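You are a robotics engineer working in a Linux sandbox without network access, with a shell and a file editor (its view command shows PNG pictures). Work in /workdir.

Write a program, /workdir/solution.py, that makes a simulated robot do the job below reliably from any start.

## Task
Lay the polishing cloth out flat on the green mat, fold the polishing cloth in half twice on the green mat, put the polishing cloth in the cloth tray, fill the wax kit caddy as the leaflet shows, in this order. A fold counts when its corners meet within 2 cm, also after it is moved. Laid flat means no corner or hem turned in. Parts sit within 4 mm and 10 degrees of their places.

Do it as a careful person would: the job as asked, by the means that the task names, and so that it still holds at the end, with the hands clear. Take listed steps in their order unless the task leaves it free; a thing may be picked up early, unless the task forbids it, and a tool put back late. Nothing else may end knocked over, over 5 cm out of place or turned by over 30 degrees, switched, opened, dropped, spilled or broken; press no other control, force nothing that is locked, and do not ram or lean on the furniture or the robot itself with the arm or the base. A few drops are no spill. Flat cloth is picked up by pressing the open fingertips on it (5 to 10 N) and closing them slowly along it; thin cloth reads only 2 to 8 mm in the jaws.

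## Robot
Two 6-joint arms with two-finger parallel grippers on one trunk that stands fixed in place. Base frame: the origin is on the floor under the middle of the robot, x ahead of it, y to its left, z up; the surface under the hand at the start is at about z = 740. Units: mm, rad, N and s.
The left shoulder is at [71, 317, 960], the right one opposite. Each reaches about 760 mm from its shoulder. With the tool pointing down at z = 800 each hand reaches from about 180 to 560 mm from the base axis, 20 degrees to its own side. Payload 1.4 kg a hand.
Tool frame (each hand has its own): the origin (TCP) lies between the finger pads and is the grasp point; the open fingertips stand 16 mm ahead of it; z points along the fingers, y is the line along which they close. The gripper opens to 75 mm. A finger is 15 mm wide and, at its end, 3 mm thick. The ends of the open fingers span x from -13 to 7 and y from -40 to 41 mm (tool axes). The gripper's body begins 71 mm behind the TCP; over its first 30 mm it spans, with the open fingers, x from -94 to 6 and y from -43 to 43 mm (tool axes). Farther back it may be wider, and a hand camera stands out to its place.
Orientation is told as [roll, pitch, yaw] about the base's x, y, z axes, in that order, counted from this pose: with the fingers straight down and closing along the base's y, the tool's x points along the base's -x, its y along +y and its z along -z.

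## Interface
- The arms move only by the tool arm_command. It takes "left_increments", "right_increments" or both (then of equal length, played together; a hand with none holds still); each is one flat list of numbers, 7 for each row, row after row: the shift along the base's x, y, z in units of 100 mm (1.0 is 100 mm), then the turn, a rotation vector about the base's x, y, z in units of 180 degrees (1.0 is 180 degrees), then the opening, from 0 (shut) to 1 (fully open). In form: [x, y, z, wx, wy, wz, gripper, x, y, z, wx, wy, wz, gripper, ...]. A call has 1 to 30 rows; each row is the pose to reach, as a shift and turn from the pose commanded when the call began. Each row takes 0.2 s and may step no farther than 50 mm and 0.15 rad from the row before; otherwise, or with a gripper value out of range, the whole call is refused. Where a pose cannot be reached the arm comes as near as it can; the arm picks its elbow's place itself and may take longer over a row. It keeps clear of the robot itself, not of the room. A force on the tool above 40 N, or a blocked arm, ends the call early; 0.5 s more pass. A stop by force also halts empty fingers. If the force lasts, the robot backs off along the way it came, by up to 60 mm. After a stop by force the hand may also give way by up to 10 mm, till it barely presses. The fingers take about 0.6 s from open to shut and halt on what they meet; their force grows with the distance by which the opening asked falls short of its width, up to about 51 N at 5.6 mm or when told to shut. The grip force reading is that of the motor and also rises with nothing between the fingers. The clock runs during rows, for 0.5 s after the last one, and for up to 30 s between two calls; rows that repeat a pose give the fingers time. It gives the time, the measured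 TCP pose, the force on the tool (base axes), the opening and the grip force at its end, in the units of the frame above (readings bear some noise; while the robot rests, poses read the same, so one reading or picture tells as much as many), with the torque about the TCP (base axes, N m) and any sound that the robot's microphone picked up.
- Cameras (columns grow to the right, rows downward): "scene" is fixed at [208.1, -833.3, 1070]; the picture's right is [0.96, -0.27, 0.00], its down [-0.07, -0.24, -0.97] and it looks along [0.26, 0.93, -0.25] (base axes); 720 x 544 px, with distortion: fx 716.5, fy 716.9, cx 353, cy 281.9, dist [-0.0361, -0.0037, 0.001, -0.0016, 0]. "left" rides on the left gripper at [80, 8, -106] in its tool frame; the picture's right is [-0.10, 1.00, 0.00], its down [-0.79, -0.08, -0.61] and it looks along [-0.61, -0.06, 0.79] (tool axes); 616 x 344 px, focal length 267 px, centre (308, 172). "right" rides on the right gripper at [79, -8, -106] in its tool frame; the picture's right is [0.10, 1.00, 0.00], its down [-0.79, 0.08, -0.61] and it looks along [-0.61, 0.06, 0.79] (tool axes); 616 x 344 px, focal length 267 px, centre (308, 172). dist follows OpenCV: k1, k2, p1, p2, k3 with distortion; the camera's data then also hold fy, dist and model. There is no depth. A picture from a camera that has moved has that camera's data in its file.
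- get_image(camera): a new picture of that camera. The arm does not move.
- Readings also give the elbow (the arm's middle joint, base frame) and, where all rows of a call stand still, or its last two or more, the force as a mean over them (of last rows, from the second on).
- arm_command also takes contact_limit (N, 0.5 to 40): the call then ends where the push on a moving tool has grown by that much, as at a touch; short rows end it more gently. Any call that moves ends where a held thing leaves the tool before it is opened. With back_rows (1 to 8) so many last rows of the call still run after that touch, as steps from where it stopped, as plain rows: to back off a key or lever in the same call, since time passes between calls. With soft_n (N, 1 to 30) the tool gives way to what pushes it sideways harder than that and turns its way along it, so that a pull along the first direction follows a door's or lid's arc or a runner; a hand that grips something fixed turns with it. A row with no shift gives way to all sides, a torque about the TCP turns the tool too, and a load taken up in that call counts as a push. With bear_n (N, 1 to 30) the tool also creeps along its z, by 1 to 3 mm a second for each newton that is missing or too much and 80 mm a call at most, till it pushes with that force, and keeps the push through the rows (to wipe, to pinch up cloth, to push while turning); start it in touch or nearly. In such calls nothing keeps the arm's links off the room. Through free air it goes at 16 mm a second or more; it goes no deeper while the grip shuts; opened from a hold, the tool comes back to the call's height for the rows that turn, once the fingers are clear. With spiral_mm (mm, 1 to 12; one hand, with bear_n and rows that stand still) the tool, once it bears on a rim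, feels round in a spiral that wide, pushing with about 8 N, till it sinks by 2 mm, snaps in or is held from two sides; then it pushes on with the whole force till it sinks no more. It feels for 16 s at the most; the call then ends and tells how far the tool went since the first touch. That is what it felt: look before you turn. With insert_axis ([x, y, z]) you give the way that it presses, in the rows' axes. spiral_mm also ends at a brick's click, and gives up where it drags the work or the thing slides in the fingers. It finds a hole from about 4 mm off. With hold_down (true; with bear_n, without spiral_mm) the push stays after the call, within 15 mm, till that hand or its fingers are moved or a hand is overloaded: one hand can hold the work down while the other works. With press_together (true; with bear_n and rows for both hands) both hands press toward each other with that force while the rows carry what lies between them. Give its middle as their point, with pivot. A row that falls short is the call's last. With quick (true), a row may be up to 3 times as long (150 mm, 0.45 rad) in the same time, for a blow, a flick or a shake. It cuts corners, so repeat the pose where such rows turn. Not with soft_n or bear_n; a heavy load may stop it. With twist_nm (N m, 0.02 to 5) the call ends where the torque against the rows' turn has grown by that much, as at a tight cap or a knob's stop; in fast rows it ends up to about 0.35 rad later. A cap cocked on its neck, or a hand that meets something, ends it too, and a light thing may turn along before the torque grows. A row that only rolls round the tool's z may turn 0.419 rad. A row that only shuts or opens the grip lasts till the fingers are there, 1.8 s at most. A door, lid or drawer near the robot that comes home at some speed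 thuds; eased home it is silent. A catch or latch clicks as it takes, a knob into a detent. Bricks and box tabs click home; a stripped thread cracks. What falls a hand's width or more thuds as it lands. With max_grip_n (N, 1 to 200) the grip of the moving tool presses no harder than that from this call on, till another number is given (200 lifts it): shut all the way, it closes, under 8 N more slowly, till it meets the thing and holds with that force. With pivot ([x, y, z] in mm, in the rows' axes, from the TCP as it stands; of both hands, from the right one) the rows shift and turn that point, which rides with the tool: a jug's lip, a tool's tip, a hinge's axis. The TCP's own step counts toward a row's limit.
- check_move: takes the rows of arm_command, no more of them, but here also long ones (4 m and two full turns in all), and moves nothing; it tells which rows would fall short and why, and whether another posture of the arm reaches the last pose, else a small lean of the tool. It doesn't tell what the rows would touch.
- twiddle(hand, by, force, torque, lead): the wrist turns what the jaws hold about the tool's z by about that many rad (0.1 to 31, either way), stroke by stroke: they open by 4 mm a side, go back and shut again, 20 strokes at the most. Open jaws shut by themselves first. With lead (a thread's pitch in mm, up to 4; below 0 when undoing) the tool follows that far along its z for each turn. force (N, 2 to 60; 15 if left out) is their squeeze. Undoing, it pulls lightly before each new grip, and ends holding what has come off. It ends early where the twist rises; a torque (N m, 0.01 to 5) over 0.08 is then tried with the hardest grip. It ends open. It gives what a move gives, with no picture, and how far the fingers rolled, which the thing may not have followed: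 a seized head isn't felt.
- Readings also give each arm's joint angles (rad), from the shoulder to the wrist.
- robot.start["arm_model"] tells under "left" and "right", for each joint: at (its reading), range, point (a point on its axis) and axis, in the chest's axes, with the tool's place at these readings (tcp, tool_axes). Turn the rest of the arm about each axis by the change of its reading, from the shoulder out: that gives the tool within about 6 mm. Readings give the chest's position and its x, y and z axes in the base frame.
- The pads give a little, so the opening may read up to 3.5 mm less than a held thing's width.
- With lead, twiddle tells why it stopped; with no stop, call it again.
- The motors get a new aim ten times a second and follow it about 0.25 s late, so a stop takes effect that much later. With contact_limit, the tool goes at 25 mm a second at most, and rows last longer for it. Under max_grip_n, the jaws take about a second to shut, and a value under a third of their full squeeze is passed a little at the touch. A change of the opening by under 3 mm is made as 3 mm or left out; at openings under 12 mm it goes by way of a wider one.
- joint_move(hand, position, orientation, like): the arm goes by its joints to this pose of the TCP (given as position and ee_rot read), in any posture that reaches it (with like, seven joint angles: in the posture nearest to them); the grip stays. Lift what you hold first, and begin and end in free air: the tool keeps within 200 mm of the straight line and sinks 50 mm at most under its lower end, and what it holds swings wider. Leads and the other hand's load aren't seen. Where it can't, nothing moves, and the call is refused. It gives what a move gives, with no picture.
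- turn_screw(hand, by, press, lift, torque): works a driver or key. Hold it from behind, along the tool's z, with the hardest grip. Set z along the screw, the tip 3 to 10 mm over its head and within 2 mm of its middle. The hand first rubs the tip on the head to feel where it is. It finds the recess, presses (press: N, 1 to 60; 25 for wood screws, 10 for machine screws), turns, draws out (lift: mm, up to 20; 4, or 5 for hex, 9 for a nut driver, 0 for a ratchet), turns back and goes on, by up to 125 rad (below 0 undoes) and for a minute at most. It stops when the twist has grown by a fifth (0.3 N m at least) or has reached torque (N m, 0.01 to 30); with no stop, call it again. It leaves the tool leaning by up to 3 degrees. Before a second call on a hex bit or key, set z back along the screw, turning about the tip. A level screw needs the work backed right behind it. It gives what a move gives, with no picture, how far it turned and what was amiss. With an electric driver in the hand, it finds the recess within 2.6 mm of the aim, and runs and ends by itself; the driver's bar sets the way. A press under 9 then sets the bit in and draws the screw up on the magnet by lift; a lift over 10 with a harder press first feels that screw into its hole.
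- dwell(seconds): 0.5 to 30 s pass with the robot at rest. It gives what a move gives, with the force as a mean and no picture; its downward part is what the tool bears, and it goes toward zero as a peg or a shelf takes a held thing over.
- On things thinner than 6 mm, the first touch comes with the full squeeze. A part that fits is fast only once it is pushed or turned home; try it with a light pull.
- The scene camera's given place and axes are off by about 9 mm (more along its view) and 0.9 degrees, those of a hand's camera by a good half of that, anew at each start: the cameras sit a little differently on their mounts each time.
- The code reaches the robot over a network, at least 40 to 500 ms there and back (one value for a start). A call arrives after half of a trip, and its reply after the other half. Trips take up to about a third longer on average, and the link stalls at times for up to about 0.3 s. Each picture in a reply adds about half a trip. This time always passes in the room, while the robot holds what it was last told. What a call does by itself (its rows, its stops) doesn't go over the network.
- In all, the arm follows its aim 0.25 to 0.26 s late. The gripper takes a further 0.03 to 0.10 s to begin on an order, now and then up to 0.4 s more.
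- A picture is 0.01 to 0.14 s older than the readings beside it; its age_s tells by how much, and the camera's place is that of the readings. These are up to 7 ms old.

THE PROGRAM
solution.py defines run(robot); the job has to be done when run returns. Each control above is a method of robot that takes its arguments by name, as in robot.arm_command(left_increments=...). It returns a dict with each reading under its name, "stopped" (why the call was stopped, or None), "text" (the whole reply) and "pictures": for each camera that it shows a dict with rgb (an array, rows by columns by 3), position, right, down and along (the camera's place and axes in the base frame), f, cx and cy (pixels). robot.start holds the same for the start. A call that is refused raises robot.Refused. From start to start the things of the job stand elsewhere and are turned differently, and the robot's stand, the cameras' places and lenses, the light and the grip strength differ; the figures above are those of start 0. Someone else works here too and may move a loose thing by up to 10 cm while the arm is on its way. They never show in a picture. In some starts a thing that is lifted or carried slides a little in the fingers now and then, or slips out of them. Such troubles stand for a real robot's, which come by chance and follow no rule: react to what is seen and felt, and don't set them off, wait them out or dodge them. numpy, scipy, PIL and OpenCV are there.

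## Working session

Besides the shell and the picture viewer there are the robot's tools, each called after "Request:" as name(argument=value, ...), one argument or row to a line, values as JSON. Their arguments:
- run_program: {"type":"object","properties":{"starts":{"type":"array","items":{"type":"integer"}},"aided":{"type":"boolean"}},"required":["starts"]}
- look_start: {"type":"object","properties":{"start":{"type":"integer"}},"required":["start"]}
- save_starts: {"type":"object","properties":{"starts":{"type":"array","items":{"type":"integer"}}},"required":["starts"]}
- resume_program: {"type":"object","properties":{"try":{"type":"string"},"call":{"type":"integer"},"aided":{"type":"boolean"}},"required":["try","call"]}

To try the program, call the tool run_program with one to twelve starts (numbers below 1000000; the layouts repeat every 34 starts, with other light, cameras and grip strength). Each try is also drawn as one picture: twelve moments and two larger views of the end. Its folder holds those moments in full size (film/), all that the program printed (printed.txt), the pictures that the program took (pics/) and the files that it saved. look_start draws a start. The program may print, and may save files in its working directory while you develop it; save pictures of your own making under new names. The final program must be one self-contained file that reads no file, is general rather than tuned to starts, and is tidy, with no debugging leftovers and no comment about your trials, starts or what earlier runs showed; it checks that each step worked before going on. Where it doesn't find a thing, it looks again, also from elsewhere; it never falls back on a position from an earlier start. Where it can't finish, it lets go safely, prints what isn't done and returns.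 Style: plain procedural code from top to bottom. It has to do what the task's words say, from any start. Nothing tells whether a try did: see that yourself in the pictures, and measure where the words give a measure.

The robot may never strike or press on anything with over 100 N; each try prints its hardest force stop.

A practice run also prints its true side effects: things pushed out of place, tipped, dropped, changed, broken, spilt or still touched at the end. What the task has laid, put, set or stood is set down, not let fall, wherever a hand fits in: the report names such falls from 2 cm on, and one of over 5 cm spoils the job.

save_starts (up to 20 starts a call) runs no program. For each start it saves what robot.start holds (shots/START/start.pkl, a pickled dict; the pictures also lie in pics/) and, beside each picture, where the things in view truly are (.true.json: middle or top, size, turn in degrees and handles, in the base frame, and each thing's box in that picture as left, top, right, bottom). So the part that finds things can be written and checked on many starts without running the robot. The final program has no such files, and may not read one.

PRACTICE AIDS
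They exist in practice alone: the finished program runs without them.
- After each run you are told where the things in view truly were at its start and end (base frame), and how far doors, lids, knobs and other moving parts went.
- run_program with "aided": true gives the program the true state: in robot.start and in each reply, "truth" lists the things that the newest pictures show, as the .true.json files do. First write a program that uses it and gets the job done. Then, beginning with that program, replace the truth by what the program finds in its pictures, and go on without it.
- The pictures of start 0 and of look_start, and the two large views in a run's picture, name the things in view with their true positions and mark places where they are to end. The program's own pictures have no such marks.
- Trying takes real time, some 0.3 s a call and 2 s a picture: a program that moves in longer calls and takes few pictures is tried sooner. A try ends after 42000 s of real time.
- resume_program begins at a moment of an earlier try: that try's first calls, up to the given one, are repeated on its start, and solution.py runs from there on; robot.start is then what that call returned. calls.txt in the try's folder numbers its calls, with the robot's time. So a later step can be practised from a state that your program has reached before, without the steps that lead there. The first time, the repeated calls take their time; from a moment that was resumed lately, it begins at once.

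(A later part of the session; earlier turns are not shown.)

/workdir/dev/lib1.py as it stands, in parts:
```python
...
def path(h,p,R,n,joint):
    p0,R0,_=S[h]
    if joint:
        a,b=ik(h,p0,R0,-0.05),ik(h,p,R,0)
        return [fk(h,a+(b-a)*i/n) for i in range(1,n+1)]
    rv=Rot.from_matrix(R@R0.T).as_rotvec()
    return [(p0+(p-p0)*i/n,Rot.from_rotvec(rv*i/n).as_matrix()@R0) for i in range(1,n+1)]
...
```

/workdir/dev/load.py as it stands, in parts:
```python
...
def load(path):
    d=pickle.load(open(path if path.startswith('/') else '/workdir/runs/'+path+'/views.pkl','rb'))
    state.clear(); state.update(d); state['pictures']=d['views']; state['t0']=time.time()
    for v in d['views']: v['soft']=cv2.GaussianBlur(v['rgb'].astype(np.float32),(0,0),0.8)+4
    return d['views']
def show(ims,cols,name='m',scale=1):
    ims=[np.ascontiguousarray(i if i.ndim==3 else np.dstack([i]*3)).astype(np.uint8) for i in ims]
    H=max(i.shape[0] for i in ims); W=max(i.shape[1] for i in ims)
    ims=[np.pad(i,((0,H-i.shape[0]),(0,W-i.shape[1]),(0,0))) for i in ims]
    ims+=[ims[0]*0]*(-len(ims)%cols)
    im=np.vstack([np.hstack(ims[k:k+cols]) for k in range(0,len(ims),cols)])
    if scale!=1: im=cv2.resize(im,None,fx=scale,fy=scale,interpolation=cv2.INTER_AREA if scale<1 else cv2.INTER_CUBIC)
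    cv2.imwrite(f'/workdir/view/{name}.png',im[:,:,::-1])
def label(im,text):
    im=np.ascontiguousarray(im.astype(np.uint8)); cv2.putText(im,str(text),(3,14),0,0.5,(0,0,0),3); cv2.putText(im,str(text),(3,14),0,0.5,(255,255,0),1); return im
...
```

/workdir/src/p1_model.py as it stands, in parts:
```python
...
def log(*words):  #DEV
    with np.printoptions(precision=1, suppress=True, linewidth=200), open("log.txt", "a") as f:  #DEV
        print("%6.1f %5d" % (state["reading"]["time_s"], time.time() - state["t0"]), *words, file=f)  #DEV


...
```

```bash
cd /workdir; cat src/p6_fold.py src/x_dev.py dev/e15.py dev/mk.sh; cat dev/load.py | cut -c1-220
```

```text
# ---------------------------------------------------------------- folding and stowing the cloth

def frame_of(outline, near=None):
    """The middle of a nearly oblong outline, and its axis that lies nearest to a way or to the mat's x."""
    corners = fit_rectangle(outline)
    sides = unit(np.roll(corners, -1, 0) - corners)
    return corners.mean(0), sides[np.argmax(sides @ (mat_way(0) if near is None else near))]


def border(outline, point, way):
    """Where a ray from a point inside leaves the outline."""
    along, aside = (outline - point) @ way, np.abs((outline - point) @ across(way))
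    return point + way * np.mean(along[np.argsort(aside + 1000 * (along < 0))[:10]])


def crosswise_pair(hem, crease):
    """Pinches at both ends of a folded strip's short middle line; or None.

    On the open side the hand leans so that only the outer corners of its fingertips touch the lower layer's rim.
    """
    inward, changes, pairs = unit(crease - hem), leeway(60), []
    for hand in HANDS:
        outer = [dict(plan, cost=plan["cost"] - 0.7 * plan["tilt"] + abs(plan["tilt"] - 30 * DEG))
                 for plan in pinch_options(hand, hem, bearing(inward) + np.pi / 2, np.zeros(1))
                 if plan["tilt"] > 15 * DEG and heading(plan["yaw"]) @ inward > 0]
        points = crease - np.outer(9 + RIDGE_OPENING / 2 * np.abs(np.sin(changes)), inward)
        pair = outer and best_pair({hand: outer, OTHER[hand]: pinch_options(OTHER[hand], points, bearing(inward) + np.pi / 2, changes)}, 200)
        if pair:
            pairs.append(dict(pair, outer=hand))
    return min(pairs, key=lambda pair: pair["cost"], default=None)


def strip_place():
    """The middle of the once folded cloth, and the way across it, at which both hands can best work on it."""
    places = []
    for angle in np.arange(-39, 40, 13) * DEG:
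        way = mat_way(angle)
        room = MAT_HALF + 3 - np.abs(heading(angle)) * (SHORT / 4 + 4) - np.abs(across(heading(angle))) * LONG / 2
        for shift in itertools.product(*(np.linspace(-size, size, 1 + int(size // 17)) * (size >= 17) for size in room)):
            middle = from_local("mat", shift)
            laying = [pinch_options(hand, middle + (SHORT / 4 - 15) * way + sign * (LONG / 2 - 16) * across(way), bearing(way), leeway(30))
                      for hand, sign in zip(HANDS, (1, -1))]
            pair = all(laying) and crosswise_pair(middle - SHORT / 4 * way, middle + SHORT / 4 * way)
            if pair:
                tops = {hand: at_height(plans[0]["point"] - 230 * way, MAT_Z + 170) for hand, plans in zip(HANDS, laying)}
                cramped = abs(within_reach(tops, {hand: plans[0]["axes"] for hand, plans in zip(HANDS, laying)}, way))
                places.append((pair["cost"] + 0.4 * (laying[0][0]["cost"] + laying[1][0]["cost"] + abs(angle)) + cramped / 80, middle, way))
    if not places:
        raise GiveUp("there is no place to fold the cloth")
    return min(places, key=lambda place: place[0])[1:]


def fold_lengthwise(outline, place, way):
    """Pinch both ends of the long middle line, so that the halves hang side by side, and lay them down at a place.

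    The line lies a little nearer than the middle, so that the lower layer's rim shows.
    """
    middle, ahead = frame_of(outline)
    turning, options, ends = wrapped(bearing(way) - bearing(ahead)), {}, {}
    for hand, sign in zip(HANDS, (1, -1)):
        inside = middle + sign * (LONG / 2 - 28) * across(ahead)
        point = (border(outline, inside, ahead) + border(outline, inside, -ahead)) / 2 - state["rim"] / 2 * ahead
        point = border(outline, point, sign * across(ahead)) - sign * state["fold inset"] * across(ahead)
        ends[hand] = place + (SHORT / 4 - 20) * way + sign * (LONG / 2 + 2 - state["fold inset"]) * across(way)
        options[hand] = pinch_options(hand, point, bearing(ahead), leeway(22.5), [(ends[hand], turning)])
    pair = best_pair(options)
    if pair is None:
        return False
    axes = {hand: tool_turn(plan["yaw"] + turning) for hand, plan in pair["plans"].items()}
    log("ACT fold", pair["cost"], to_local("mat", place), bearing(way) / DEG)  #DEV
    held = pinch(pair["plans"]) and lift_and_lay(laying_stops(ends, axes, way, SHORT / 2 - 25, 115), axes)
    let_go(opening=30.0)
    return held


def bare_share(hand, point, inward):
    """How much of the mat a hand's camera sees where the rim round a point has lain."""
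    view = look(hand)
    view["tag"] = "rim"  #DEV
    points = at_height(point + table_grid((3, -20), (10, 21), 2).reshape(-1, 2) @ [inward, across(inward)], MAT_Z + 1)
    return np.mean(~cloth_mask(sample(view["soft"], project(view, points))))


def fold_crosswise(outline, way):
    """Pinch both ends of the strip's short middle line, hang it, and lay it toward the tray."""
    middle, inward = frame_of(outline, way)
    hem, crease = border(outline, middle, -inward), border(outline, middle, inward)
    depth = state["rim depth"]
    for _ in range(4):
        pair = crosswise_pair(hem + depth * inward, crease)
        if pair is None:
            return False
        plans, outer = pair["plans"], pair["outer"]
        log("ACT fold2", outer, depth, pair["cost"], int(arms_gap("left", plans["left"]["q"], plans["right"]["q"])), [(int(plan["change"] / DEG), int(plan["yaw"] / DEG), int(plan["tilt"] / DEG)) for hand, plan in plans.items()])  #DEV
        park(OTHER[outer])
        gripped = pinch({outer: plans[outer]}, 30.0)
        share = bare_share(outer, hem, inward)
        log("RIM", gripped, share, jaw_width(outer))  #DEV
        slide(outer, plans[outer]["place"] + 4 * UP, step=13.0)
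        if gripped and share > 0.5:
            break
        let_go(opening=RIDGE_OPENING)
        depth += -4 if gripped else 3
    else:
        return False
    held = pinch({OTHER[outer]: plans[OTHER[outer]]}, 8.0)
    if held:
        middle, ways = (plans["left"]["place"] + plans["right"]["place"]) / 2, []
        for share, x, y in itertools.product((1, 0.5, 0), (-40, 0, 40), (-130, -90, -50, -10)):
            swing = turn(2, share * wrapped(bearing(mat_way(0)) - bearing(inward)))
            places = {hand: at_height(from_local("mat", (x, y)), middle[2]) + swing @ (plan["place"] - middle) for hand, plan in plans.items()}
            axes = {hand: swing @ plan["axes"] for hand, plan in plans.items()}
            way, q = -across(swing[:2, :2] @ inward), {}
            cost = 0.6 * (1 - share) * abs(wrapped(bearing(mat_way(0)) - bearing(inward))) + abs(x) / 300 + (y + 130) / 400
            for hand in HANDS:
                points = places[hand] + np.outer([0, 0.5, 1], at_height(-230 * way, 170))
                options, costs = tilted_postures(hand, points, leaning(hand, points, axes[hand]))
                q[hand], cost = options[np.arange(3), np.argmin(costs, 1)], cost + costs.min(1) @ (1, 0.3, 0.3)
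            cost += np.maximum(22 - arms_gap("left", q["left"], q["right"]), 0) @ (1, 0.5, 0.5) / 25
            ways.append((np.nan_to_num(cost, nan=np.inf), places, axes, way))
        cost, places, axes, way = min(ways, key=lambda option: option[0])
        state["fold way"] = way
        log("ACT lay2", cost, to_local("mat", (places["left"] + places["right"]) / 2), bearing(way) / DEG)  #DEV
        held = lift_and_lay(laying_stops({hand: place[:2] for hand, place in places.items()}, axes, way, LONG / 2 - 22, 90), axes)
    let_go(opening=24.0)
    return held


def stow(outline):
    """Take the folded cloth by its last crease and draw it over the rim into the tray, so that its layers stay taut."""
    centre, tray_axes, _ = state["fixtures"]["tray"]
    way, hand = -tray_axes[:2, 1], "right"
    middle, ahead = frame_of(outline, state["fold way"])
    end = centre[:2] + 78 * way
    turning = wrapped(bearing(way) - bearing(ahead))
    changes = leeway(30)
    points = border(outline, middle, ahead) - np.outer(9 + RIDGE_OPENING / 2 * np.abs(np.sin(changes)), ahead)
    plans = pinch_options(hand, points, bearing(ahead) + np.pi / 2, changes, [(end, turning)])
    if not plans:
        return False
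    park(OTHER[hand])
    log("ACT stow")  #DEV
    held = pinch({hand: plans[0]})
    if held:
        height = MAT_Z + TIP_AHEAD
        points = [at_height(plans[0]["point"] + 25 * ahead, height + state["stow lift"]), at_height(centre[:2] - 120 * way, height + state["stow lift"]),
                  at_height(end - 30 * way, height + 50), at_height(end, height + 8)]
        held = carry({hand: points}, 16, {hand: tool_turn(plans[0]["yaw"] + turning)}, ("tray",)) and holds()
        cloth_truth("held")  #DEV
        look(hand)["tag"] = "held"  #DEV
    let_go(opening=24.0, ignore=("tray",))
    return held
def dump(name="views"):
    keep = [{k: v for k, v in view.items() if k not in ("soft",)} for view in state["pictures"]]
    pickle.dump({"views": keep, **{k: v for k, v in state.items() if k not in ("robot", "pictures", "reading")}, "reading": {k: v for k, v in state["reading"].items() if k != "pictures"}}, open(name + ".pkl", "wb"))


def truth(name, cam="scene"):
    r = state["robot"].get_image(camera=cam)
    for t in r.get("truth", []):
        if t["name"] == name:
            return t


SHAPES = {"polish bottle": [(21, 115)], "glass rinse bottle": [(19, 110)], "tire gel bottle": [(17, 100)], "detailing brush": [(13, 129), (35, 30)],
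          "car wax tin": [(28, 46)], "buffing pad": [(23, 55)], "waxing pad": [(23, 55)]}


def layout():
    if "layout" in state:
        return state["layout"]
    things = {t["name"]: t for t in state["robot"].start["truth"]}
    return min(LAYOUTS, key=lambda s: sum(length(np.array(things[k]["centre"][:2]) - v) for k, v in LAYOUTS[s].items() if k in things))


def from_true(xy):
    return from_local("mat", np.asarray(xy, float)[..., :2] - LAYOUTS[layout()]["cloth tray"] - (0, 355))


def true_room():
    x, y, yaw = errors_of("mat")
    for name, shape in SHAPES.items():
        state["parts"][name] = {"xy": from_true(LAYOUTS[layout()][name]), "foot": 740.0, "shape": shape}
    state["fixtures"]["tray"] = (at_height(from_local("mat", (0, -355)), 754), turn(2, yaw), np.array([128, 113, 14.0]))
    state["fixtures"]["leaflet"] = (np.array([x + 228 + 65 + 40, y - 30, 872 - 20]), turn(1, 0.46), np.array([45, 260, 150.0]))


def cloth_truth(tag="", cams=("scene", "right", "left")):
    t = None
    for cam in cams:
        t = t or truth("polishing cloth", cam)
    if t is None:
        return None
    c = np.array(t["own_corners"])
    log("TRUTH", tag, np.c_[c[:, :2] - LAYOUTS[layout()]["cloth tray"] - (0, 355), c[:, 2] - 743].astype(int).tolist(), "open", t["lies_open"], "top", t["top_z"] - 743, "sides", length(c - np.roll(c, -1, 0)).round(), "diag", length(c[:2] - c[2:]).round())
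    state.setdefault("truths", []).append((len(state["pictures"]), tag, t))
    return t


FINISH = {"A": ((9, 26), (0, 5)), "B": ((-10, 26), (-22, 22), (0, 14), (22, 4)), "C": ((9, 26), (0, 5))}
ORDER = {"A": "upupup", "B": "pupup", "C": "fpfpf"}


def params(k):
    kind = "ABC"[k % 3]
    state.update({"inset": 30, "flap": (16, 11)[k // 3 % 2], "edge": 11, "kind": kind, "finish": FINISH[kind], "nearer": {"A": 0, "B": 0, "C": 15}[kind],
                  "brush push": (4, 7)[k // 6], "fold inset": 16, "rim": (10, 14)[k % 2], "rim depth": 3, "stow lift": (45, 90)[k // 2 % 2]})


def run(robot):
    wake(robot)
    try:
        calibrate()
        true_room()
        state["floor"] = 870
        params([0, 1, 2, 4, 6, 8, 9, 11, 13, 17, 22, 26].index(layout()))
        log("layout", layout(), "PARAMS", [state[key] for key in ("kind", "flap", "brush push", "rim", "stow lift")])
        for n in range(2):
            try:
                done = open_up(*survey_cloth())
            except GiveUp as e:
                log("TROUBLE", e)
                done = False
            let_go()
            log("CHAIN", done)
            if done:
                break
        outline, tips = survey_cloth()
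        for act in ORDER[state["kind"]]:
            if lies_flat(outline) or area_of(outline) < 0.7 * LONG * SHORT:
                break
            log("DEPTH", depth_of(outline), act)
            pull_taut(outline) if act == "p" else unroll(outline, 70 if act == "u" else 300)
            outline, tips = survey_cloth()
        log("FLAT" if lies_flat(outline) else "NOT FLAT")
        if area_of(outline) > 0.85 * LONG * SHORT:
            place, way = strip_place()
            log("DONE", fold_lengthwise(outline, place, way))
            outline, tips = survey_cloth()
            lies_flat(outline)
            if area_of(outline) > 0.62 * LONG * SHORT:
                return
            log("DONE", fold_crosswise(outline, way))
            outline, tips = survey_cloth()
            lies_flat(outline)
            if area_of(outline) > 0.38 * LONG * SHORT:
                return
            log("DONE", stow(outline))
            spot = at_height(from_local("mat", (0, -355)), MAT_Z)
            look_from("right", spot + 130 * np.array([[1, 1, 0], [1, -1, 0], [-1, 1, 0], [-1, -1, 0]]), spot + (-30, 0, 300), FULL_OPENING)["tag"] = "tray"
            cloth_truth("end", ("right", "scene"))
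    except Exception as e:
        import traceback
        log("GIVEUP", traceback.format_exc())
    finally:
        dump()
#!/bin/bash
cd /workdir; python3 dev/build.py solution.py src/p[1-8]*.py src/x_layouts.py src/x_dev.py "$@"; python3 -m py_compile solution.py
import sys,os,pickle,glob,time; sys.path.insert(0,'/workdir'); os.chdir('/tmp')
import solution as S
from solution import *
np.set_printoptions(precision=1,suppress=True,linewidth=200)
def load(path):
    d=pickle.load(open(path if path.startswith('/') else '/workdir/runs/'+path+'/views.pkl','rb'))
    state.clear(); state.update(d); state['pictures']=d['views']; state['t0']=time.time()
    for v in d['views']: v['soft']=cv2.GaussianBlur(v['rgb'].astype(np.float32),(0,0),0.8)+4
    return d['views']
def show(ims,cols,name='m',scale=1):
    ims=[np.ascontiguousarray(i if i.ndim==3 else np.dstack([i]*3)).astype(np.uint8) for i in ims]
    H=max(i.shape[0] for i in ims); W=max(i.shape[1] for i in ims)
    ims=[np.pad(i,((0,H-i.shape[0]),(0,W-i.shape[1]),(0,0))) for i in ims]
    ims+=[ims[0]*0]*(-len(ims)%cols)
    im=np.vstack([np.hstack(ims[k:k+cols]) for k in range(0,len(ims),cols)])
    if scale!=1: im=cv2.resize(im,None,fx=scale,fy=scale,interpolation=cv2.INTER_AREA if scale<1 else cv2.INTER_CUBIC)
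    cv2.imwrite(f'/workdir/view/{name}.png',im[:,:,::-1])
def label(im,text):
    im=np.ascontiguousarray(im.astype(np.uint8)); cv2.putText(im,str(text),(3,14),0,0.5,(0,0,0),3); cv2.putText(im,str(text),(3,14),0,0.5,(255,255,0),1); return im
def ortho(vs,cell=1.0,half=(230,280),z=MAT_Z+2):
    vs=vs if isinstance(vs,list) else [vs]
    m=errors_of('mat')
    x,y=np.meshgrid(np.arange(half[0],-half[0],-cell),np.arange(half[1],-half[1],-cell),indexing='ij')
    P=at_height(np.stack([x+m[0],y+m[1]],-1),z)
    im=np.zeros(x.shape+(3,),np.uint8)
    for v in vs[::-1]:
        ok=sees(v,P); im[ok]=sample(v['rgb'],np.clip(project(v,P),-9,9999))[ok]
    def pix(xy): 
        xy=np.asarray(xy)[...,:2]; return np.stack([(half[1]-(xy[...,1]-m[1]))/cell,(half[0]-(xy[...,0]-m[0]))/cell],-1).round().astype(np.int32)
    return im,pix
def tp(p): return tuple(int(a) for a in p)
def mat_offset(run):
    import json,re
    s=int(run.split('start')[1].split('/')[0])%34
    T={0:(440,100),1:(490,-200),2:(340,150),3:(440,150),4:(390,-100),5:(390,100),6:(340,0),7:(440,150),8:(490,-100),9:(440,0),10:(440,50),11:(390,100),12:(440,-150),13:(390,150),14:(490,-100),15:(340,100),16:(340,100),17
    c=np.array(T[s],float)
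    return lambda xy: from_local('mat',np.asarray(xy,float)[...,:2]-c)
```

```bash
cd /workdir; cat dev/mkresume.py | cut -c1-250; grep -v BEYOND runs/019_start13/log.txt | awk '$1>318 && $1<420' | cut -c1-230 | grep -v "settle\|mat points" | head -120
```

```text
# writes src/x_resume.py: the calibration of a recorded try, for resume experiments
import sys,pickle,numpy as np,base64,zlib
d=pickle.load(open('/workdir/runs/%s/views.pkl'%sys.argv[1],'rb')); n=int(sys.argv[2])
v=d['views'][n-1]
keep={k:d[k] for k in ('estimate','doubt','mount','lens','parts','fixtures')}
keep['doubt']=keep['doubt']
keep['aim0']={v['hand']:v['q']+0.004*np.arctanh(np.clip(v['sense'],-1+1e-15,1-1e-15))}
keep['layout']=int(sys.argv[1].split('start')[1])%34
open('/workdir/src/x_resume.py','w').write('RESUME = %r\n'%base64.b64encode(zlib.compress(pickle.dumps(keep))).decode()+'''

def resume(robot):
    import base64, zlib
    kept = pickle.loads(zlib.decompress(base64.b64decode(RESUME)))
    state.clear()
    state.update(robot=robot, aim={}, goal={}, sense={}, grip={}, holding={}, pictures=[], t0=time.time(), floor=870, misses=0, **kept)
    state["reading"] = robot.dwell(seconds=0.5)
    for hand in HANDS:
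        q = read_angles(hand)
        park_q = np.array([(1 if hand == "left" else -1) * 0.75, -0.15, 1.65, 1.35, 0.0, 0.0])
        aim = kept["aim0"].get(hand, park_q + FRICTION_LAG * np.sign(park_q - q))
        state["aim"][hand], state["goal"][hand], state["sense"][hand], state["grip"][hand] = aim, q, np.zeros(6), jaw_width(hand)
        log("resume", hand, (aim - q) / DEG)
''')
 319.9  2285   right 16 rows to [301.3 -16.  806.5] off [3.8 4.6 2.3] F [-3.3, -4.7, 1.4] w 0.0  
 320.9  2288   right 2 rows to [301.3 -16.  775.5] off [ 0.2 -0.2 -0.5] F [-1.1, -1.3, 2.1] w 0.0  
 320.9  2288   left 2 rows to [321.4 313.9 775.5] off [-3.3 -0.1 -0.2] F [-3.6, 0.2, 2.1] w 0.0  
 323.2  2302   right 4 rows to [301.3 -16.  761.5] off [-1.9  0.8  0. ] F [1.3, 1.6, 9.3] w 0.0  
 323.2  2302   left 4 rows to [321.4 313.9 761.5] off [-0.5 -0.4  0.8] F [0.5, 0.3, 11.5] w 0.0  
 323.2  2306   picture 60 left
 323.2  2309   picture 61 right
 325.9  2333   right 7 rows to [250.8 -16.8 761.5] off [14.1  3.5  1. ] F [7.5, 1.7, 7.5] w 0.0  
 325.9  2333   left 7 rows to [271.3 321.  761.5] off [18.6 -4.   1.2] F [7.0, -0.8, 9.1] w 0.0  
 327.0  2344   right 2 rows to [237.  -16.  761.5] off [15.2  3.7  1.2] F [8.0, 1.8, 7.4] w 0.0  
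 327.0  2344   left 2 rows to [256.4 322.  761.5] off [24.6 -3.5  1.3] F [7.8, -3.0, 8.6] w 0.0  
 328.1  2353   right 2 rows to [235.9 -15.9 761.5] off [16.4  3.6  1.2] F [6.9, 0.9, 8.4] w 0.0  
 328.1  2353   left 2 rows to [246.6 322.6 761.5] off [26.9 -3.7  1.3] F [7.4, -1.1, 7.5] w 0.0  
 328.1  2356   picture 62 left
 328.1  2359   picture 63 right
 330.9  2377   right 8 rows to [251.1 -12.  762.5] off [ 6.1 -0.9  0.9] F [-1.9, -2.4, 1.2] w 0.0  
 330.9  2377   left 8 rows to [273.1 319.6 762.6] off [ 6.4 -0.8  0.7] F [-2.1, -0.2, 0.9] w 0.0  
 330.9  2379   picture 64 left
 330.9  2382   picture 65 right
 330.9  2382 GAP 128
 333.2  2391   right 5 rows to [251.1 -12.1 837.5] off [ 2.9 -2.3 -3.6] F [1.0, 1.5, -0.5] w 0.0  
 333.2  2391   left 5 rows to [273.  319.6 837.6] off [ 0.9 -2.3 -0.8] F [-0.1, 0.3, -3.1] w 0.0  
 337.0  2397   right 16 rows to [ 244.7 -462.7 1054.3] off [ 1.  -1.1 -3.6] F [0.7, 1.5, 0.2] w 0.0  
 342.1  2406   left 20 rows to [ 352.1   82.8 1044.7] off [-0.1  1.7 -0.8] F [-3.0, 6.4, -3.5] w 74.7  
 342.1  2408   picture 66 left
 344.6  2412   left 6 rows to [ 452.1  153.2 1009.4] off [-1.8  1.2  1.2] F [-2.9, 2.3, -2.6] w 74.7  
 344.6  2413   picture 67 left
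 347.5  2418   left 8 rows to [ 427.1 -117.5 1015.6] off [-3.  -6.   1.5] F [-4.7, 10.9, -3.6] w 74.7  
 347.5  2419   picture 68 left
 347.5  2421 TRUTH survey [[146, -198, 5], [176, 153, 1], [-119, 181, 1], [-148, -173, 6]] open 1.0 top 6.0 sides [352. 296. 355. 295.] diag [462. 460.]
 347.5  2421 SURVEY 8 left 3 [-0.1  0.1] [(148, -199, 97, 1.5), (176, 152, 105, 1.8), (-119, 181, 92, 1.8), (-150, -172, 95, 3.0)]
 347.5  2421 CORNERS [[-119, 181], [-149, -174], [148, -199], [176, 152]] sides [356. 298. 352. 296.] [464. 460.] area 0.994
 347.5  2421 CORNERS [[-119, 181], [-149, -174], [148, -199], [176, 152]] sides [356. 298. 352. 296.] [464. 460.] area 0.994
 347.5  2421 FLAT
 347.5  2431 ACT fold 0.33397333832938475 [  0.  -23.4] 38.72584642271457
 361.1  2451   left 12 rows to [417.8 302.2 806.5] off [-3.5 -1.9 -4.2] F [5.8, -1.7, -0.9] w 49.6  
 365.7  2460   right 19 rows to [388.7 -22.  806.5] off [1.4 1.3 4.5] F [-4.2, -5.2, 0.0] w 50.2  
 366.7  2462   right 2 rows to [388.7 -22.  775.5] off [1.8 0.6 2.8] F [-1.0, -0.2, 1.9] w 50.2  
 366.7  2462   left 2 rows to [417.8 302.2 775.5] off [-2.  -1.5  0.8] F [1.0, 0.2, 1.6] w 49.6  
 369.9  2471   right 4 rows to [388.7 -22.  761.5] off [ 0.6  1.1 -0.6] F [2.7, 3.9, 10.5] w 50.2  
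 369.9  2471   left 4 rows to [417.8 302.2 761.5] off [-3.2 -1.1  0.3] F [-4.2, -0.7, 10.3] w 49.6  
 369.9  2473   picture 69 left
 369.9  2476   picture 70 right
 373.9  2502   right 14 rows to [388.7 -22.  761.5] off [1.9 0.6 2.2] F [0.1, 0.4, 0.3] w 3.8 stopped in row 11 (right hand): the held thing left the tool; the commanded pose is now the measured one 
 373.9  2502   left 14 rows to [417.8 302.2 761.5] off [-1.4 -1.   1.2] F [0.3, -0.6, 0.8] w 9.8 stopped in row 11 (right hand): the held thing left the tool; the commanded pose is now the measured one 
 373.9  2502   TEXT ['stopped in row 11 (right hand): the held thing left the tool; the commanded pose is now the measured one']
 376.3  2522   right 8 rows to [388.7 -22.  761.5] off [ 1.   1.  -0.7] F [2.7, 4.4, 10.0] w 2.2  
 376.3  2522   left 8 rows to [417.8 302.2 761.5] off [-0.7 -2.2  0.6] F [-2.4, -0.4, 10.1] w 8.5  
 377.7  2533   right 3 rows to [388.7 -22.  786.5] off [-2.2 -0.1 -8.1] F [-1.1, -1.7, -2.1] w 2.2  
 377.7  2533   left 3 rows to [417.8 302.2 786.5] off [-0.9 -1.4 -2.8] F [-2.8, 0.9, -1.0] w 8.4  
 377.7  2535   picture 71 left
 377.7  2537   picture 72 right
 377.7  2537 PINCHED [('left', 8.4, 0, -95, 0), ('right', 2.2, 0, 84, 0)]
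 377.7  2538 shifts [np.float64(50.0), np.float64(60.0), np.float64(0.0), np.float64(0.0), np.float64(0.0), np.float64(0.0), np.float64(0.0)]
 377.7  2538 GAP 75
 381.8  2562   right 11 rows to [392.9 -87.3 919. ] off [-3.9  3.  -7.9] F [-0.5, 2.5, -0.8] w 2.2  
 381.8  2562   left 11 rows to [185.3 171.8 919. ] off [ 2.1  0.1 -0.9] F [3.1, -3.1, 1.3] w 8.4  
 381.8  2565 TRUTH hanging [[14, -236, 22], [-192, 42, 13], [-225, 42, 47], [-6, -241, 21]] open 0.12 top 170.0 sides [346.  47. 359.  21.] diag [367. 339.]
 381.8  2565 GAP 29
 386.0  2595   right 15 rows to [541.2  31.6 764. ] off [-2.3  0.9  2.3] F [7.3, 7.0, 3.0] w 2.2  
 386.0  2595   left 15 rows to [333.5 290.6 764. ] off [ 5.6 -2.8  0.1] F [-1.1, -1.7, 2.1] w 8.4  
 386.0  2598 TRUTH held [[62, -210, 1], [-173, 54, 1], [-154, 93, 2], [51, -202, 6]] open 0.52 top 22.0 sides [353.  43. 359.  14.] diag [372. 340.]
 386.0  2601   picture 73 left
 386.0  2605   picture 74 right
 388.9  2624   right 3 rows to [541.2  31.6 764. ] off [2.9 4.9 3.7] F [-4.8, -3.1, 1.5] w 29.5  
 388.9  2624   left 3 rows to [333.5 290.6 764. ] off [ 5.9 -0.  -0.2] F [-2.1, -0.7, 2.2] w 30.3  
 388.9  2626   picture 75 left
 388.9  2629   picture 76 right
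 388.9  2629 GAP 101
 391.2  2639   right 4 rows to [541.1  31.6 839. ] off [-1.2 -0.7 -6.9] F [-6.4, -5.9, -1.0] w 29.5  
 391.2  2639   left 4 rows to [333.4 290.6 839. ] off [ 0.   0.1 -2.9] F [0.2, 0.1, -1.8] w 30.3  
 391.2  2639 DONE True
 396.9  2649   right 25 rows to [ 244.6 -462.7 1054.3] off [-0.1  3.4 -3.5] F [2.6, -0.4, 2.2] w 29.5  
 400.3  2656   left 12 rows to [352.2 141.6 998.2] off [-1.1 -0.8 -1.4] F [-4.4, 5.1, -2.2] w 74.7  
 400.3  2657   picture 77 left
 402.3  2660   left 4 rows to [ 341.    33.4 1007.3] off [ 0.5  1.4 -3.8] F [1.2, -3.4, -0.2] w 74.7  
 402.3  2661   picture 78 left
 402.3  2662 TRUTH survey [[62, -210, 1], [-172, 56, 1], [-153, 92, 3], [51, -202, 6]] open 0.52 top 20.0 sides [354.  41. 358.  14.] diag [371. 341.]
 402.3  2662 SURVEY 9 left 2 [-0.  0.] [(61, -210, 103, 2.9), (173, -123, 85, 1.2), (-65, 153, 114, 1.8), (-171, 56, 104, 2.0)]
 402.3  2662 CORNERS [[-171, 56], [61, -210], [173, -123], [-65, 153]] sides [353. 141. 364. 144.] [387. 383.] area 0.503
 402.3  2662 ACT fold2 right 3 0.4884152730518303 26 [(0, 40, -24), (0, 40, 32)]
 409.1  2672   left 26 rows to [ 240.2  479.2 1060.5] off [ 0.8 -0.5 -2.4] F [2.5, 2.2, 3.2] w 74.7  
 413.3  2679   right 18 rows to [329.6  70.6 806.9] off [ 0.  -1.   1.3] F [-0.2, -0.5, 2.8] w 49.6  
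 414.4  2681   right 2 rows to [329.6  70.6 775.9] off [-1.7 -0.1  1.5] F [0.2, 0.5, 2.9] w 49.6  
 417.7  2689   right 4 rows to [329.6  70.6 761.9] off [-2.7 -0.9  0.2] F [0.8, 1.6, 12.7] w 49.6  
 417.7  2691   picture 79 right
```

```bash
cd /workdir; head -3 runs/019_start13/calls.txt | cut -c1-200; grep -n "34[3-9]\.[0-9]" runs/019_start13/calls.txt | cut -c1-140; cat dev/v10.py dev/v4.py | cut -c1-220; which gcc cc g++ clang
```

```text
1 0.1 s get_image
2 0.4 s get_image
3 3.9 s arm_command
197:197 344.6 s arm_command
198:198 344.8 s get_image
199:199 347.5 s arm_command
200:200 347.6 s get_image
201:201 348.1 s get_image
# python3 v10.py RUN start:lo-hi[,..] cols scale : tagged fingertip crops in a range of picture numbers
from load import *
run=sys.argv[1]; ims=[]
for spec in sys.argv[2].split(','):
    s,r=spec.split(':'); lo,hi=map(int,r.split('-'))
    V=load(f'{run}_start{s}')
    for hand in HANDS:
        for v in V:
            if lo<=v['number']<=hi and v.get('tag') and v['hand']==hand:
                ims.append(label(v['rgb'][20:290,148:468].copy(),f"{s}/{v['number']} {hand[0]} {v['tag']}"))
show(ims,int(sys.argv[3]),'m',float(sys.argv[4]))
from load import *
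run=sys.argv[1]; starts=sys.argv[2].split(','); cell=float(sys.argv[3]) if len(sys.argv)>3 else 2.2
ims=[]; n=max(len(pickle.load(open(f'/workdir/runs/{run}_start{s}/views.pkl','rb'))['surveys']) for s in starts)
lo,hi=(int(sys.argv[4]),int(sys.argv[5])) if len(sys.argv)>5 else (0,n)
for s in starts:
    p=f'{run}_start{s}'; V=load(p); conv=mat_offset(p)
    row=[]
    for k,nums in list(enumerate(state['surveys']))[lo:hi]:
        vs=[V[i-1] for i in nums]; im,pix=ortho(vs,cell,(200,250))
        o=cloth_outline(vs)
        if o is not None:
            for t in tips_of(o): cv2.line(im,tp(pix(t['xy'])),tp(pix(t['xy']+12*t['out'])),(255,255,255),1)
        for n_,tag,t in state.get('truths',[]):
            if n_==nums[-1]:
                for j,c in enumerate(conv(t['own_corners'])): cv2.circle(im,tp(pix(c)),3,[(255,0,255),(0,255,255),(255,255,255),(0,0,255)][j],-1)
        row.append(label(im,f'{s}.{k}'))
    ims+=row+[im*0]*(hi-lo-len(row))
show(ims,hi-lo)which: no gcc in (/usr/local/sbin:/usr/local/bin:/usr/sbin:/usr/bin:/sbin:/bin)
which: no cc in (/usr/local/sbin:/usr/local/bin:/usr/sbin:/usr/bin:/sbin:/bin)
which: no g++ in (/usr/local/sbin:/usr/local/bin:/usr/sbin:/usr/bin:/sbin:/bin)
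which: no clang in (/usr/local/sbin:/usr/local/bin:/usr/sbin:/usr/bin:/sbin:/bin)
```

```bash
cd /workdir/dev; cat > v11.py <<'E'
# python3 v11.py RUN start n1,n2,.. cols scale [x0 x1 y0 y1]: whole pictures
from load import *
V=load(f'{sys.argv[1]}_start{sys.argv[2]}'); c=list(map(int,sys.argv[6:10])) if len(sys.argv)>6 else [0,616,0,344]
show([label(V[int(n)-1]['rgb'][c[2]:c[3],c[0]:c[1]].copy(),f"{n} {V[int(n)-1].get('tag','')}") for n in sys.argv[3].split(',')],int(sys.argv[4]),'m',float(sys.argv[5]))
E
python3 v11.py 019 13 69,71,70,72 2 3 178 438 60 270
```

```text
(no output)
```

View /workdir/view/m.png

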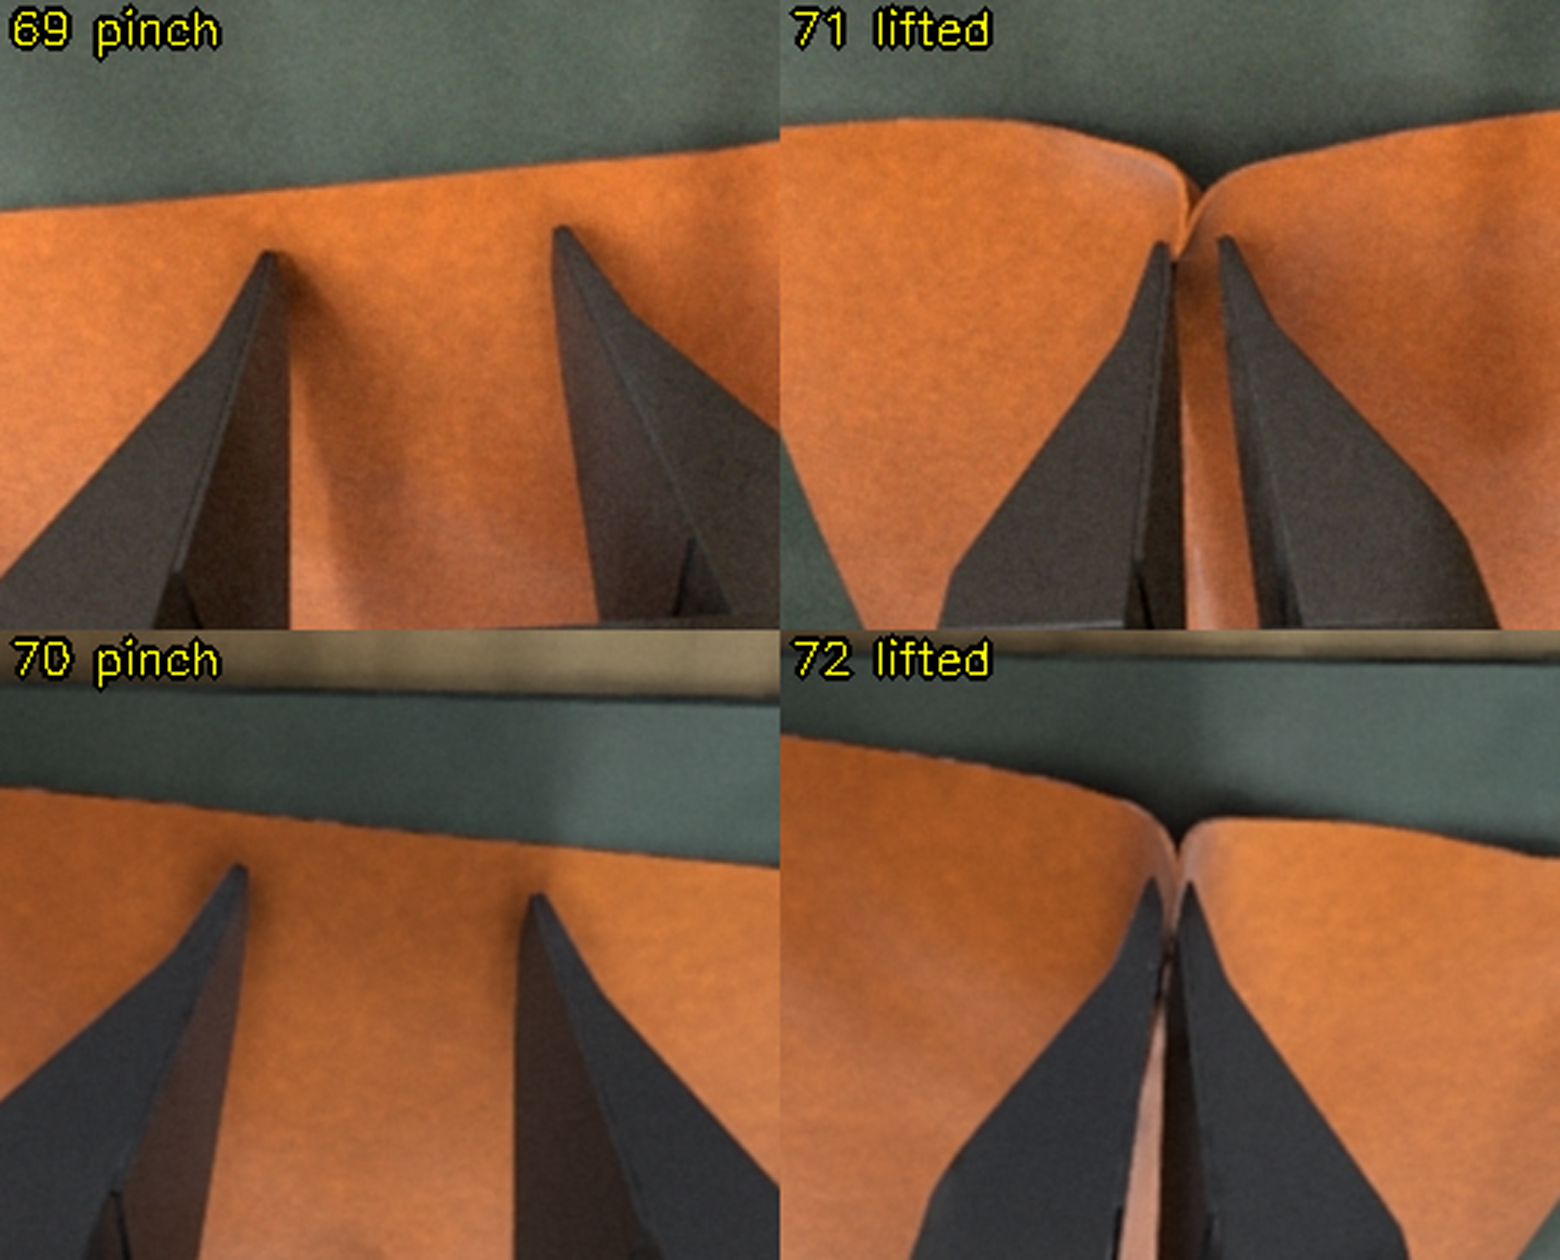

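```bash
cd /workdir; python3 - <<'E'
import glob,re,numpy as np
rows=[]
for f in sorted(glob.glob('runs/0*/log.txt')):
    last=None
    for l in open(f):
        if 'TRUTH' in l and 'sides' in l:
            m=re.search(r'TRUTH (\S*) (\[\[.*\]\]) open (\S+) top (\S+) sides \[(.*?)\]',l)
            if not m: continue
            c=np.array(eval(m.group(2))); op=float(m.group(3)); top=float(m.group(4))
            if c[:,2].max()<25 and op>0.45:
                s=np.linalg.norm(c[:,:2]-np.roll(c[:,:2],-1,0),axis=1)
                if s[0]>340 and s[2]>340 and (last is None or np.abs(s-last).max()>4):
                    rows.append((f[5:16],m.group(1),s.round().astype(int).tolist(),op,top)); last=s
for r in rows: print(r)
E
python3 - <<'E'
import json
d=json.load(open('/workdir/shots/13/pics/000_scene.true.json')) if __import__('os').path.exists('/workdir/shots/13/pics/000_scene.true.json') else None
print([t for t in (d if isinstance(d,list) else d.get('things',d)) if 'cloth' in t['name'] and 'tray' not in t['name']] if d else 'no')
E
ls /workdir/shots/13 /workdir/pics | head
```

```text
('008_start27', 'survey', [342, 278, 346, 284], 0.47, 35.0)
('009_start0/', 'held', [344, 242, 353, 110], 0.64, 30.0)
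('009_start3/', 'held', [348, 271, 342, 281], 0.96, 19.0)
('009_start3/', 'survey', [354, 288, 352, 297], 0.98, 12.0)
('013_start3/', 'shut', [350, 276, 344, 282], 0.97, 17.0)
('014_start3/', 'shut', [348, 250, 350, 256], 0.88, 18.0)
('015_start3/', 'shut', [354, 256, 350, 259], 0.9, 19.0)
('015_start3/', 'held', [353, 7, 341, 25], 0.48, 24.0)
('015_start3/', 'shut', [341, 20, 342, 23], 0.51, 21.0)
('016_start3/', 'shut', [350, 250, 350, 259], 0.89, 19.0)
('016_start3/', 'survey', [347, 13, 345, 18], 0.5, 19.0)
('017_start0/', 'held', [342, 279, 354, 268], 0.96, 21.0)
('017_start0/', 'survey', [353, 275, 354, 270], 0.97, 19.0)
('017_start0/', 'held', [358, 43, 353, 18], 0.52, 23.0)
('017_start0/', 'survey', [357, 39, 351, 18], 0.52, 18.0)
('018_start2/', 'survey', [342, 227, 354, 258], 0.87, 30.0)
('018_start2/', 'held', [351, 228, 352, 237], 0.86, 27.0)
('018_start2/', 'survey', [351, 228, 345, 271], 0.89, 24.0)
('018_start22', 'survey', [350, 258, 351, 285], 0.54, 27.0)
('018_start9/', 'held', [354, 37, 354, 37], 0.54, 20.0)
('019_start0/', 'held', [355, 226, 347, 225], 0.84, 22.0)
('019_start0/', 'survey', [355, 176, 342, 174], 0.69, 32.0)
('019_start1/', 'survey', [350, 297, 345, 256], 0.56, 23.0)
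('019_start1/', 'held', [351, 221, 352, 220], 0.78, 32.0)
('019_start1/', 'survey', [351, 288, 344, 286], 0.92, 22.0)
('019_start1/', 'survey', [350, 211, 358, 207], 0.71, 35.0)
('019_start11', 'held', [351, 187, 341, 218], 0.74, 24.0)
('019_start11', 'survey', [348, 201, 341, 221], 0.76, 22.0)
('019_start11', 'survey', [349, 204, 341, 261], 0.8, 26.0)
('019_start11', 'survey', [354, 204, 340, 213], 0.7, 33.0)
('019_start13', 'held', [347, 226, 349, 227], 0.83, 23.0)
('019_start13', 'survey', [347, 226, 346, 231], 0.85, 27.0)
('019_start13', 'survey', [345, 294, 353, 291], 1.0, 9.0)
('019_start13', 'survey', [352, 296, 355, 295], 1.0, 6.0)
('019_start13', 'held', [353, 43, 359, 14], 0.52, 22.0)
('019_start17', 'survey', [350, 206, 342, 188], 0.69, 29.0)
('019_start2/', 'held', [350, 209, 345, 222], 0.81, 18.0)
('019_start2/', 'survey', [353, 294, 343, 255], 0.94, 19.0)
('019_start2/', 'survey', [354, 299, 352, 257], 0.96, 18.0)
('019_start2/', 'survey', [359, 298, 348, 295], 1.0, 9.0)
('019_start2/', 'held', [358, 17, 356, 36], 0.52, 22.0)
('019_start22', 'held', [353, 220, 351, 217], 0.76, 29.0)
('019_start22', 'survey', [343, 288, 351, 251], 0.88, 20.0)
('019_start22', 'survey', [354, 211, 351, 249], 0.79, 30.0)
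('019_start22', 'survey', [349, 281, 351, 262], 0.92, 19.0)
('019_start22', 'survey', [357, 192, 351, 203], 0.69, 35.0)
('019_start4/', 'held', [346, 227, 356, 228], 0.85, 25.0)
('019_start4/', 'survey', [346, 175, 355, 183], 0.69, 37.0)
[{'name': 'polishing cloth', 'centre': [341.0, 65.0, 763.0], 'corners': [[236.0, 45.0, 750.0], [314.0, -41.0, 762.0], [430.0, 78.0, 750.0], [361.0, 155.0, 765.0]], 'top_z': 812.0, 'own_corners': [[359.0, 125.0, 744.0], [430.0, 78.0, 750.0], [276.0, 23.0, 744.0], [317.0, 143.0, 744.0]], 'lies_open': 0.26, 'box': [369, 239, 485, 298]}]
/workdir/pics:

/workdir/shots/13:
pics
start.pkl
```

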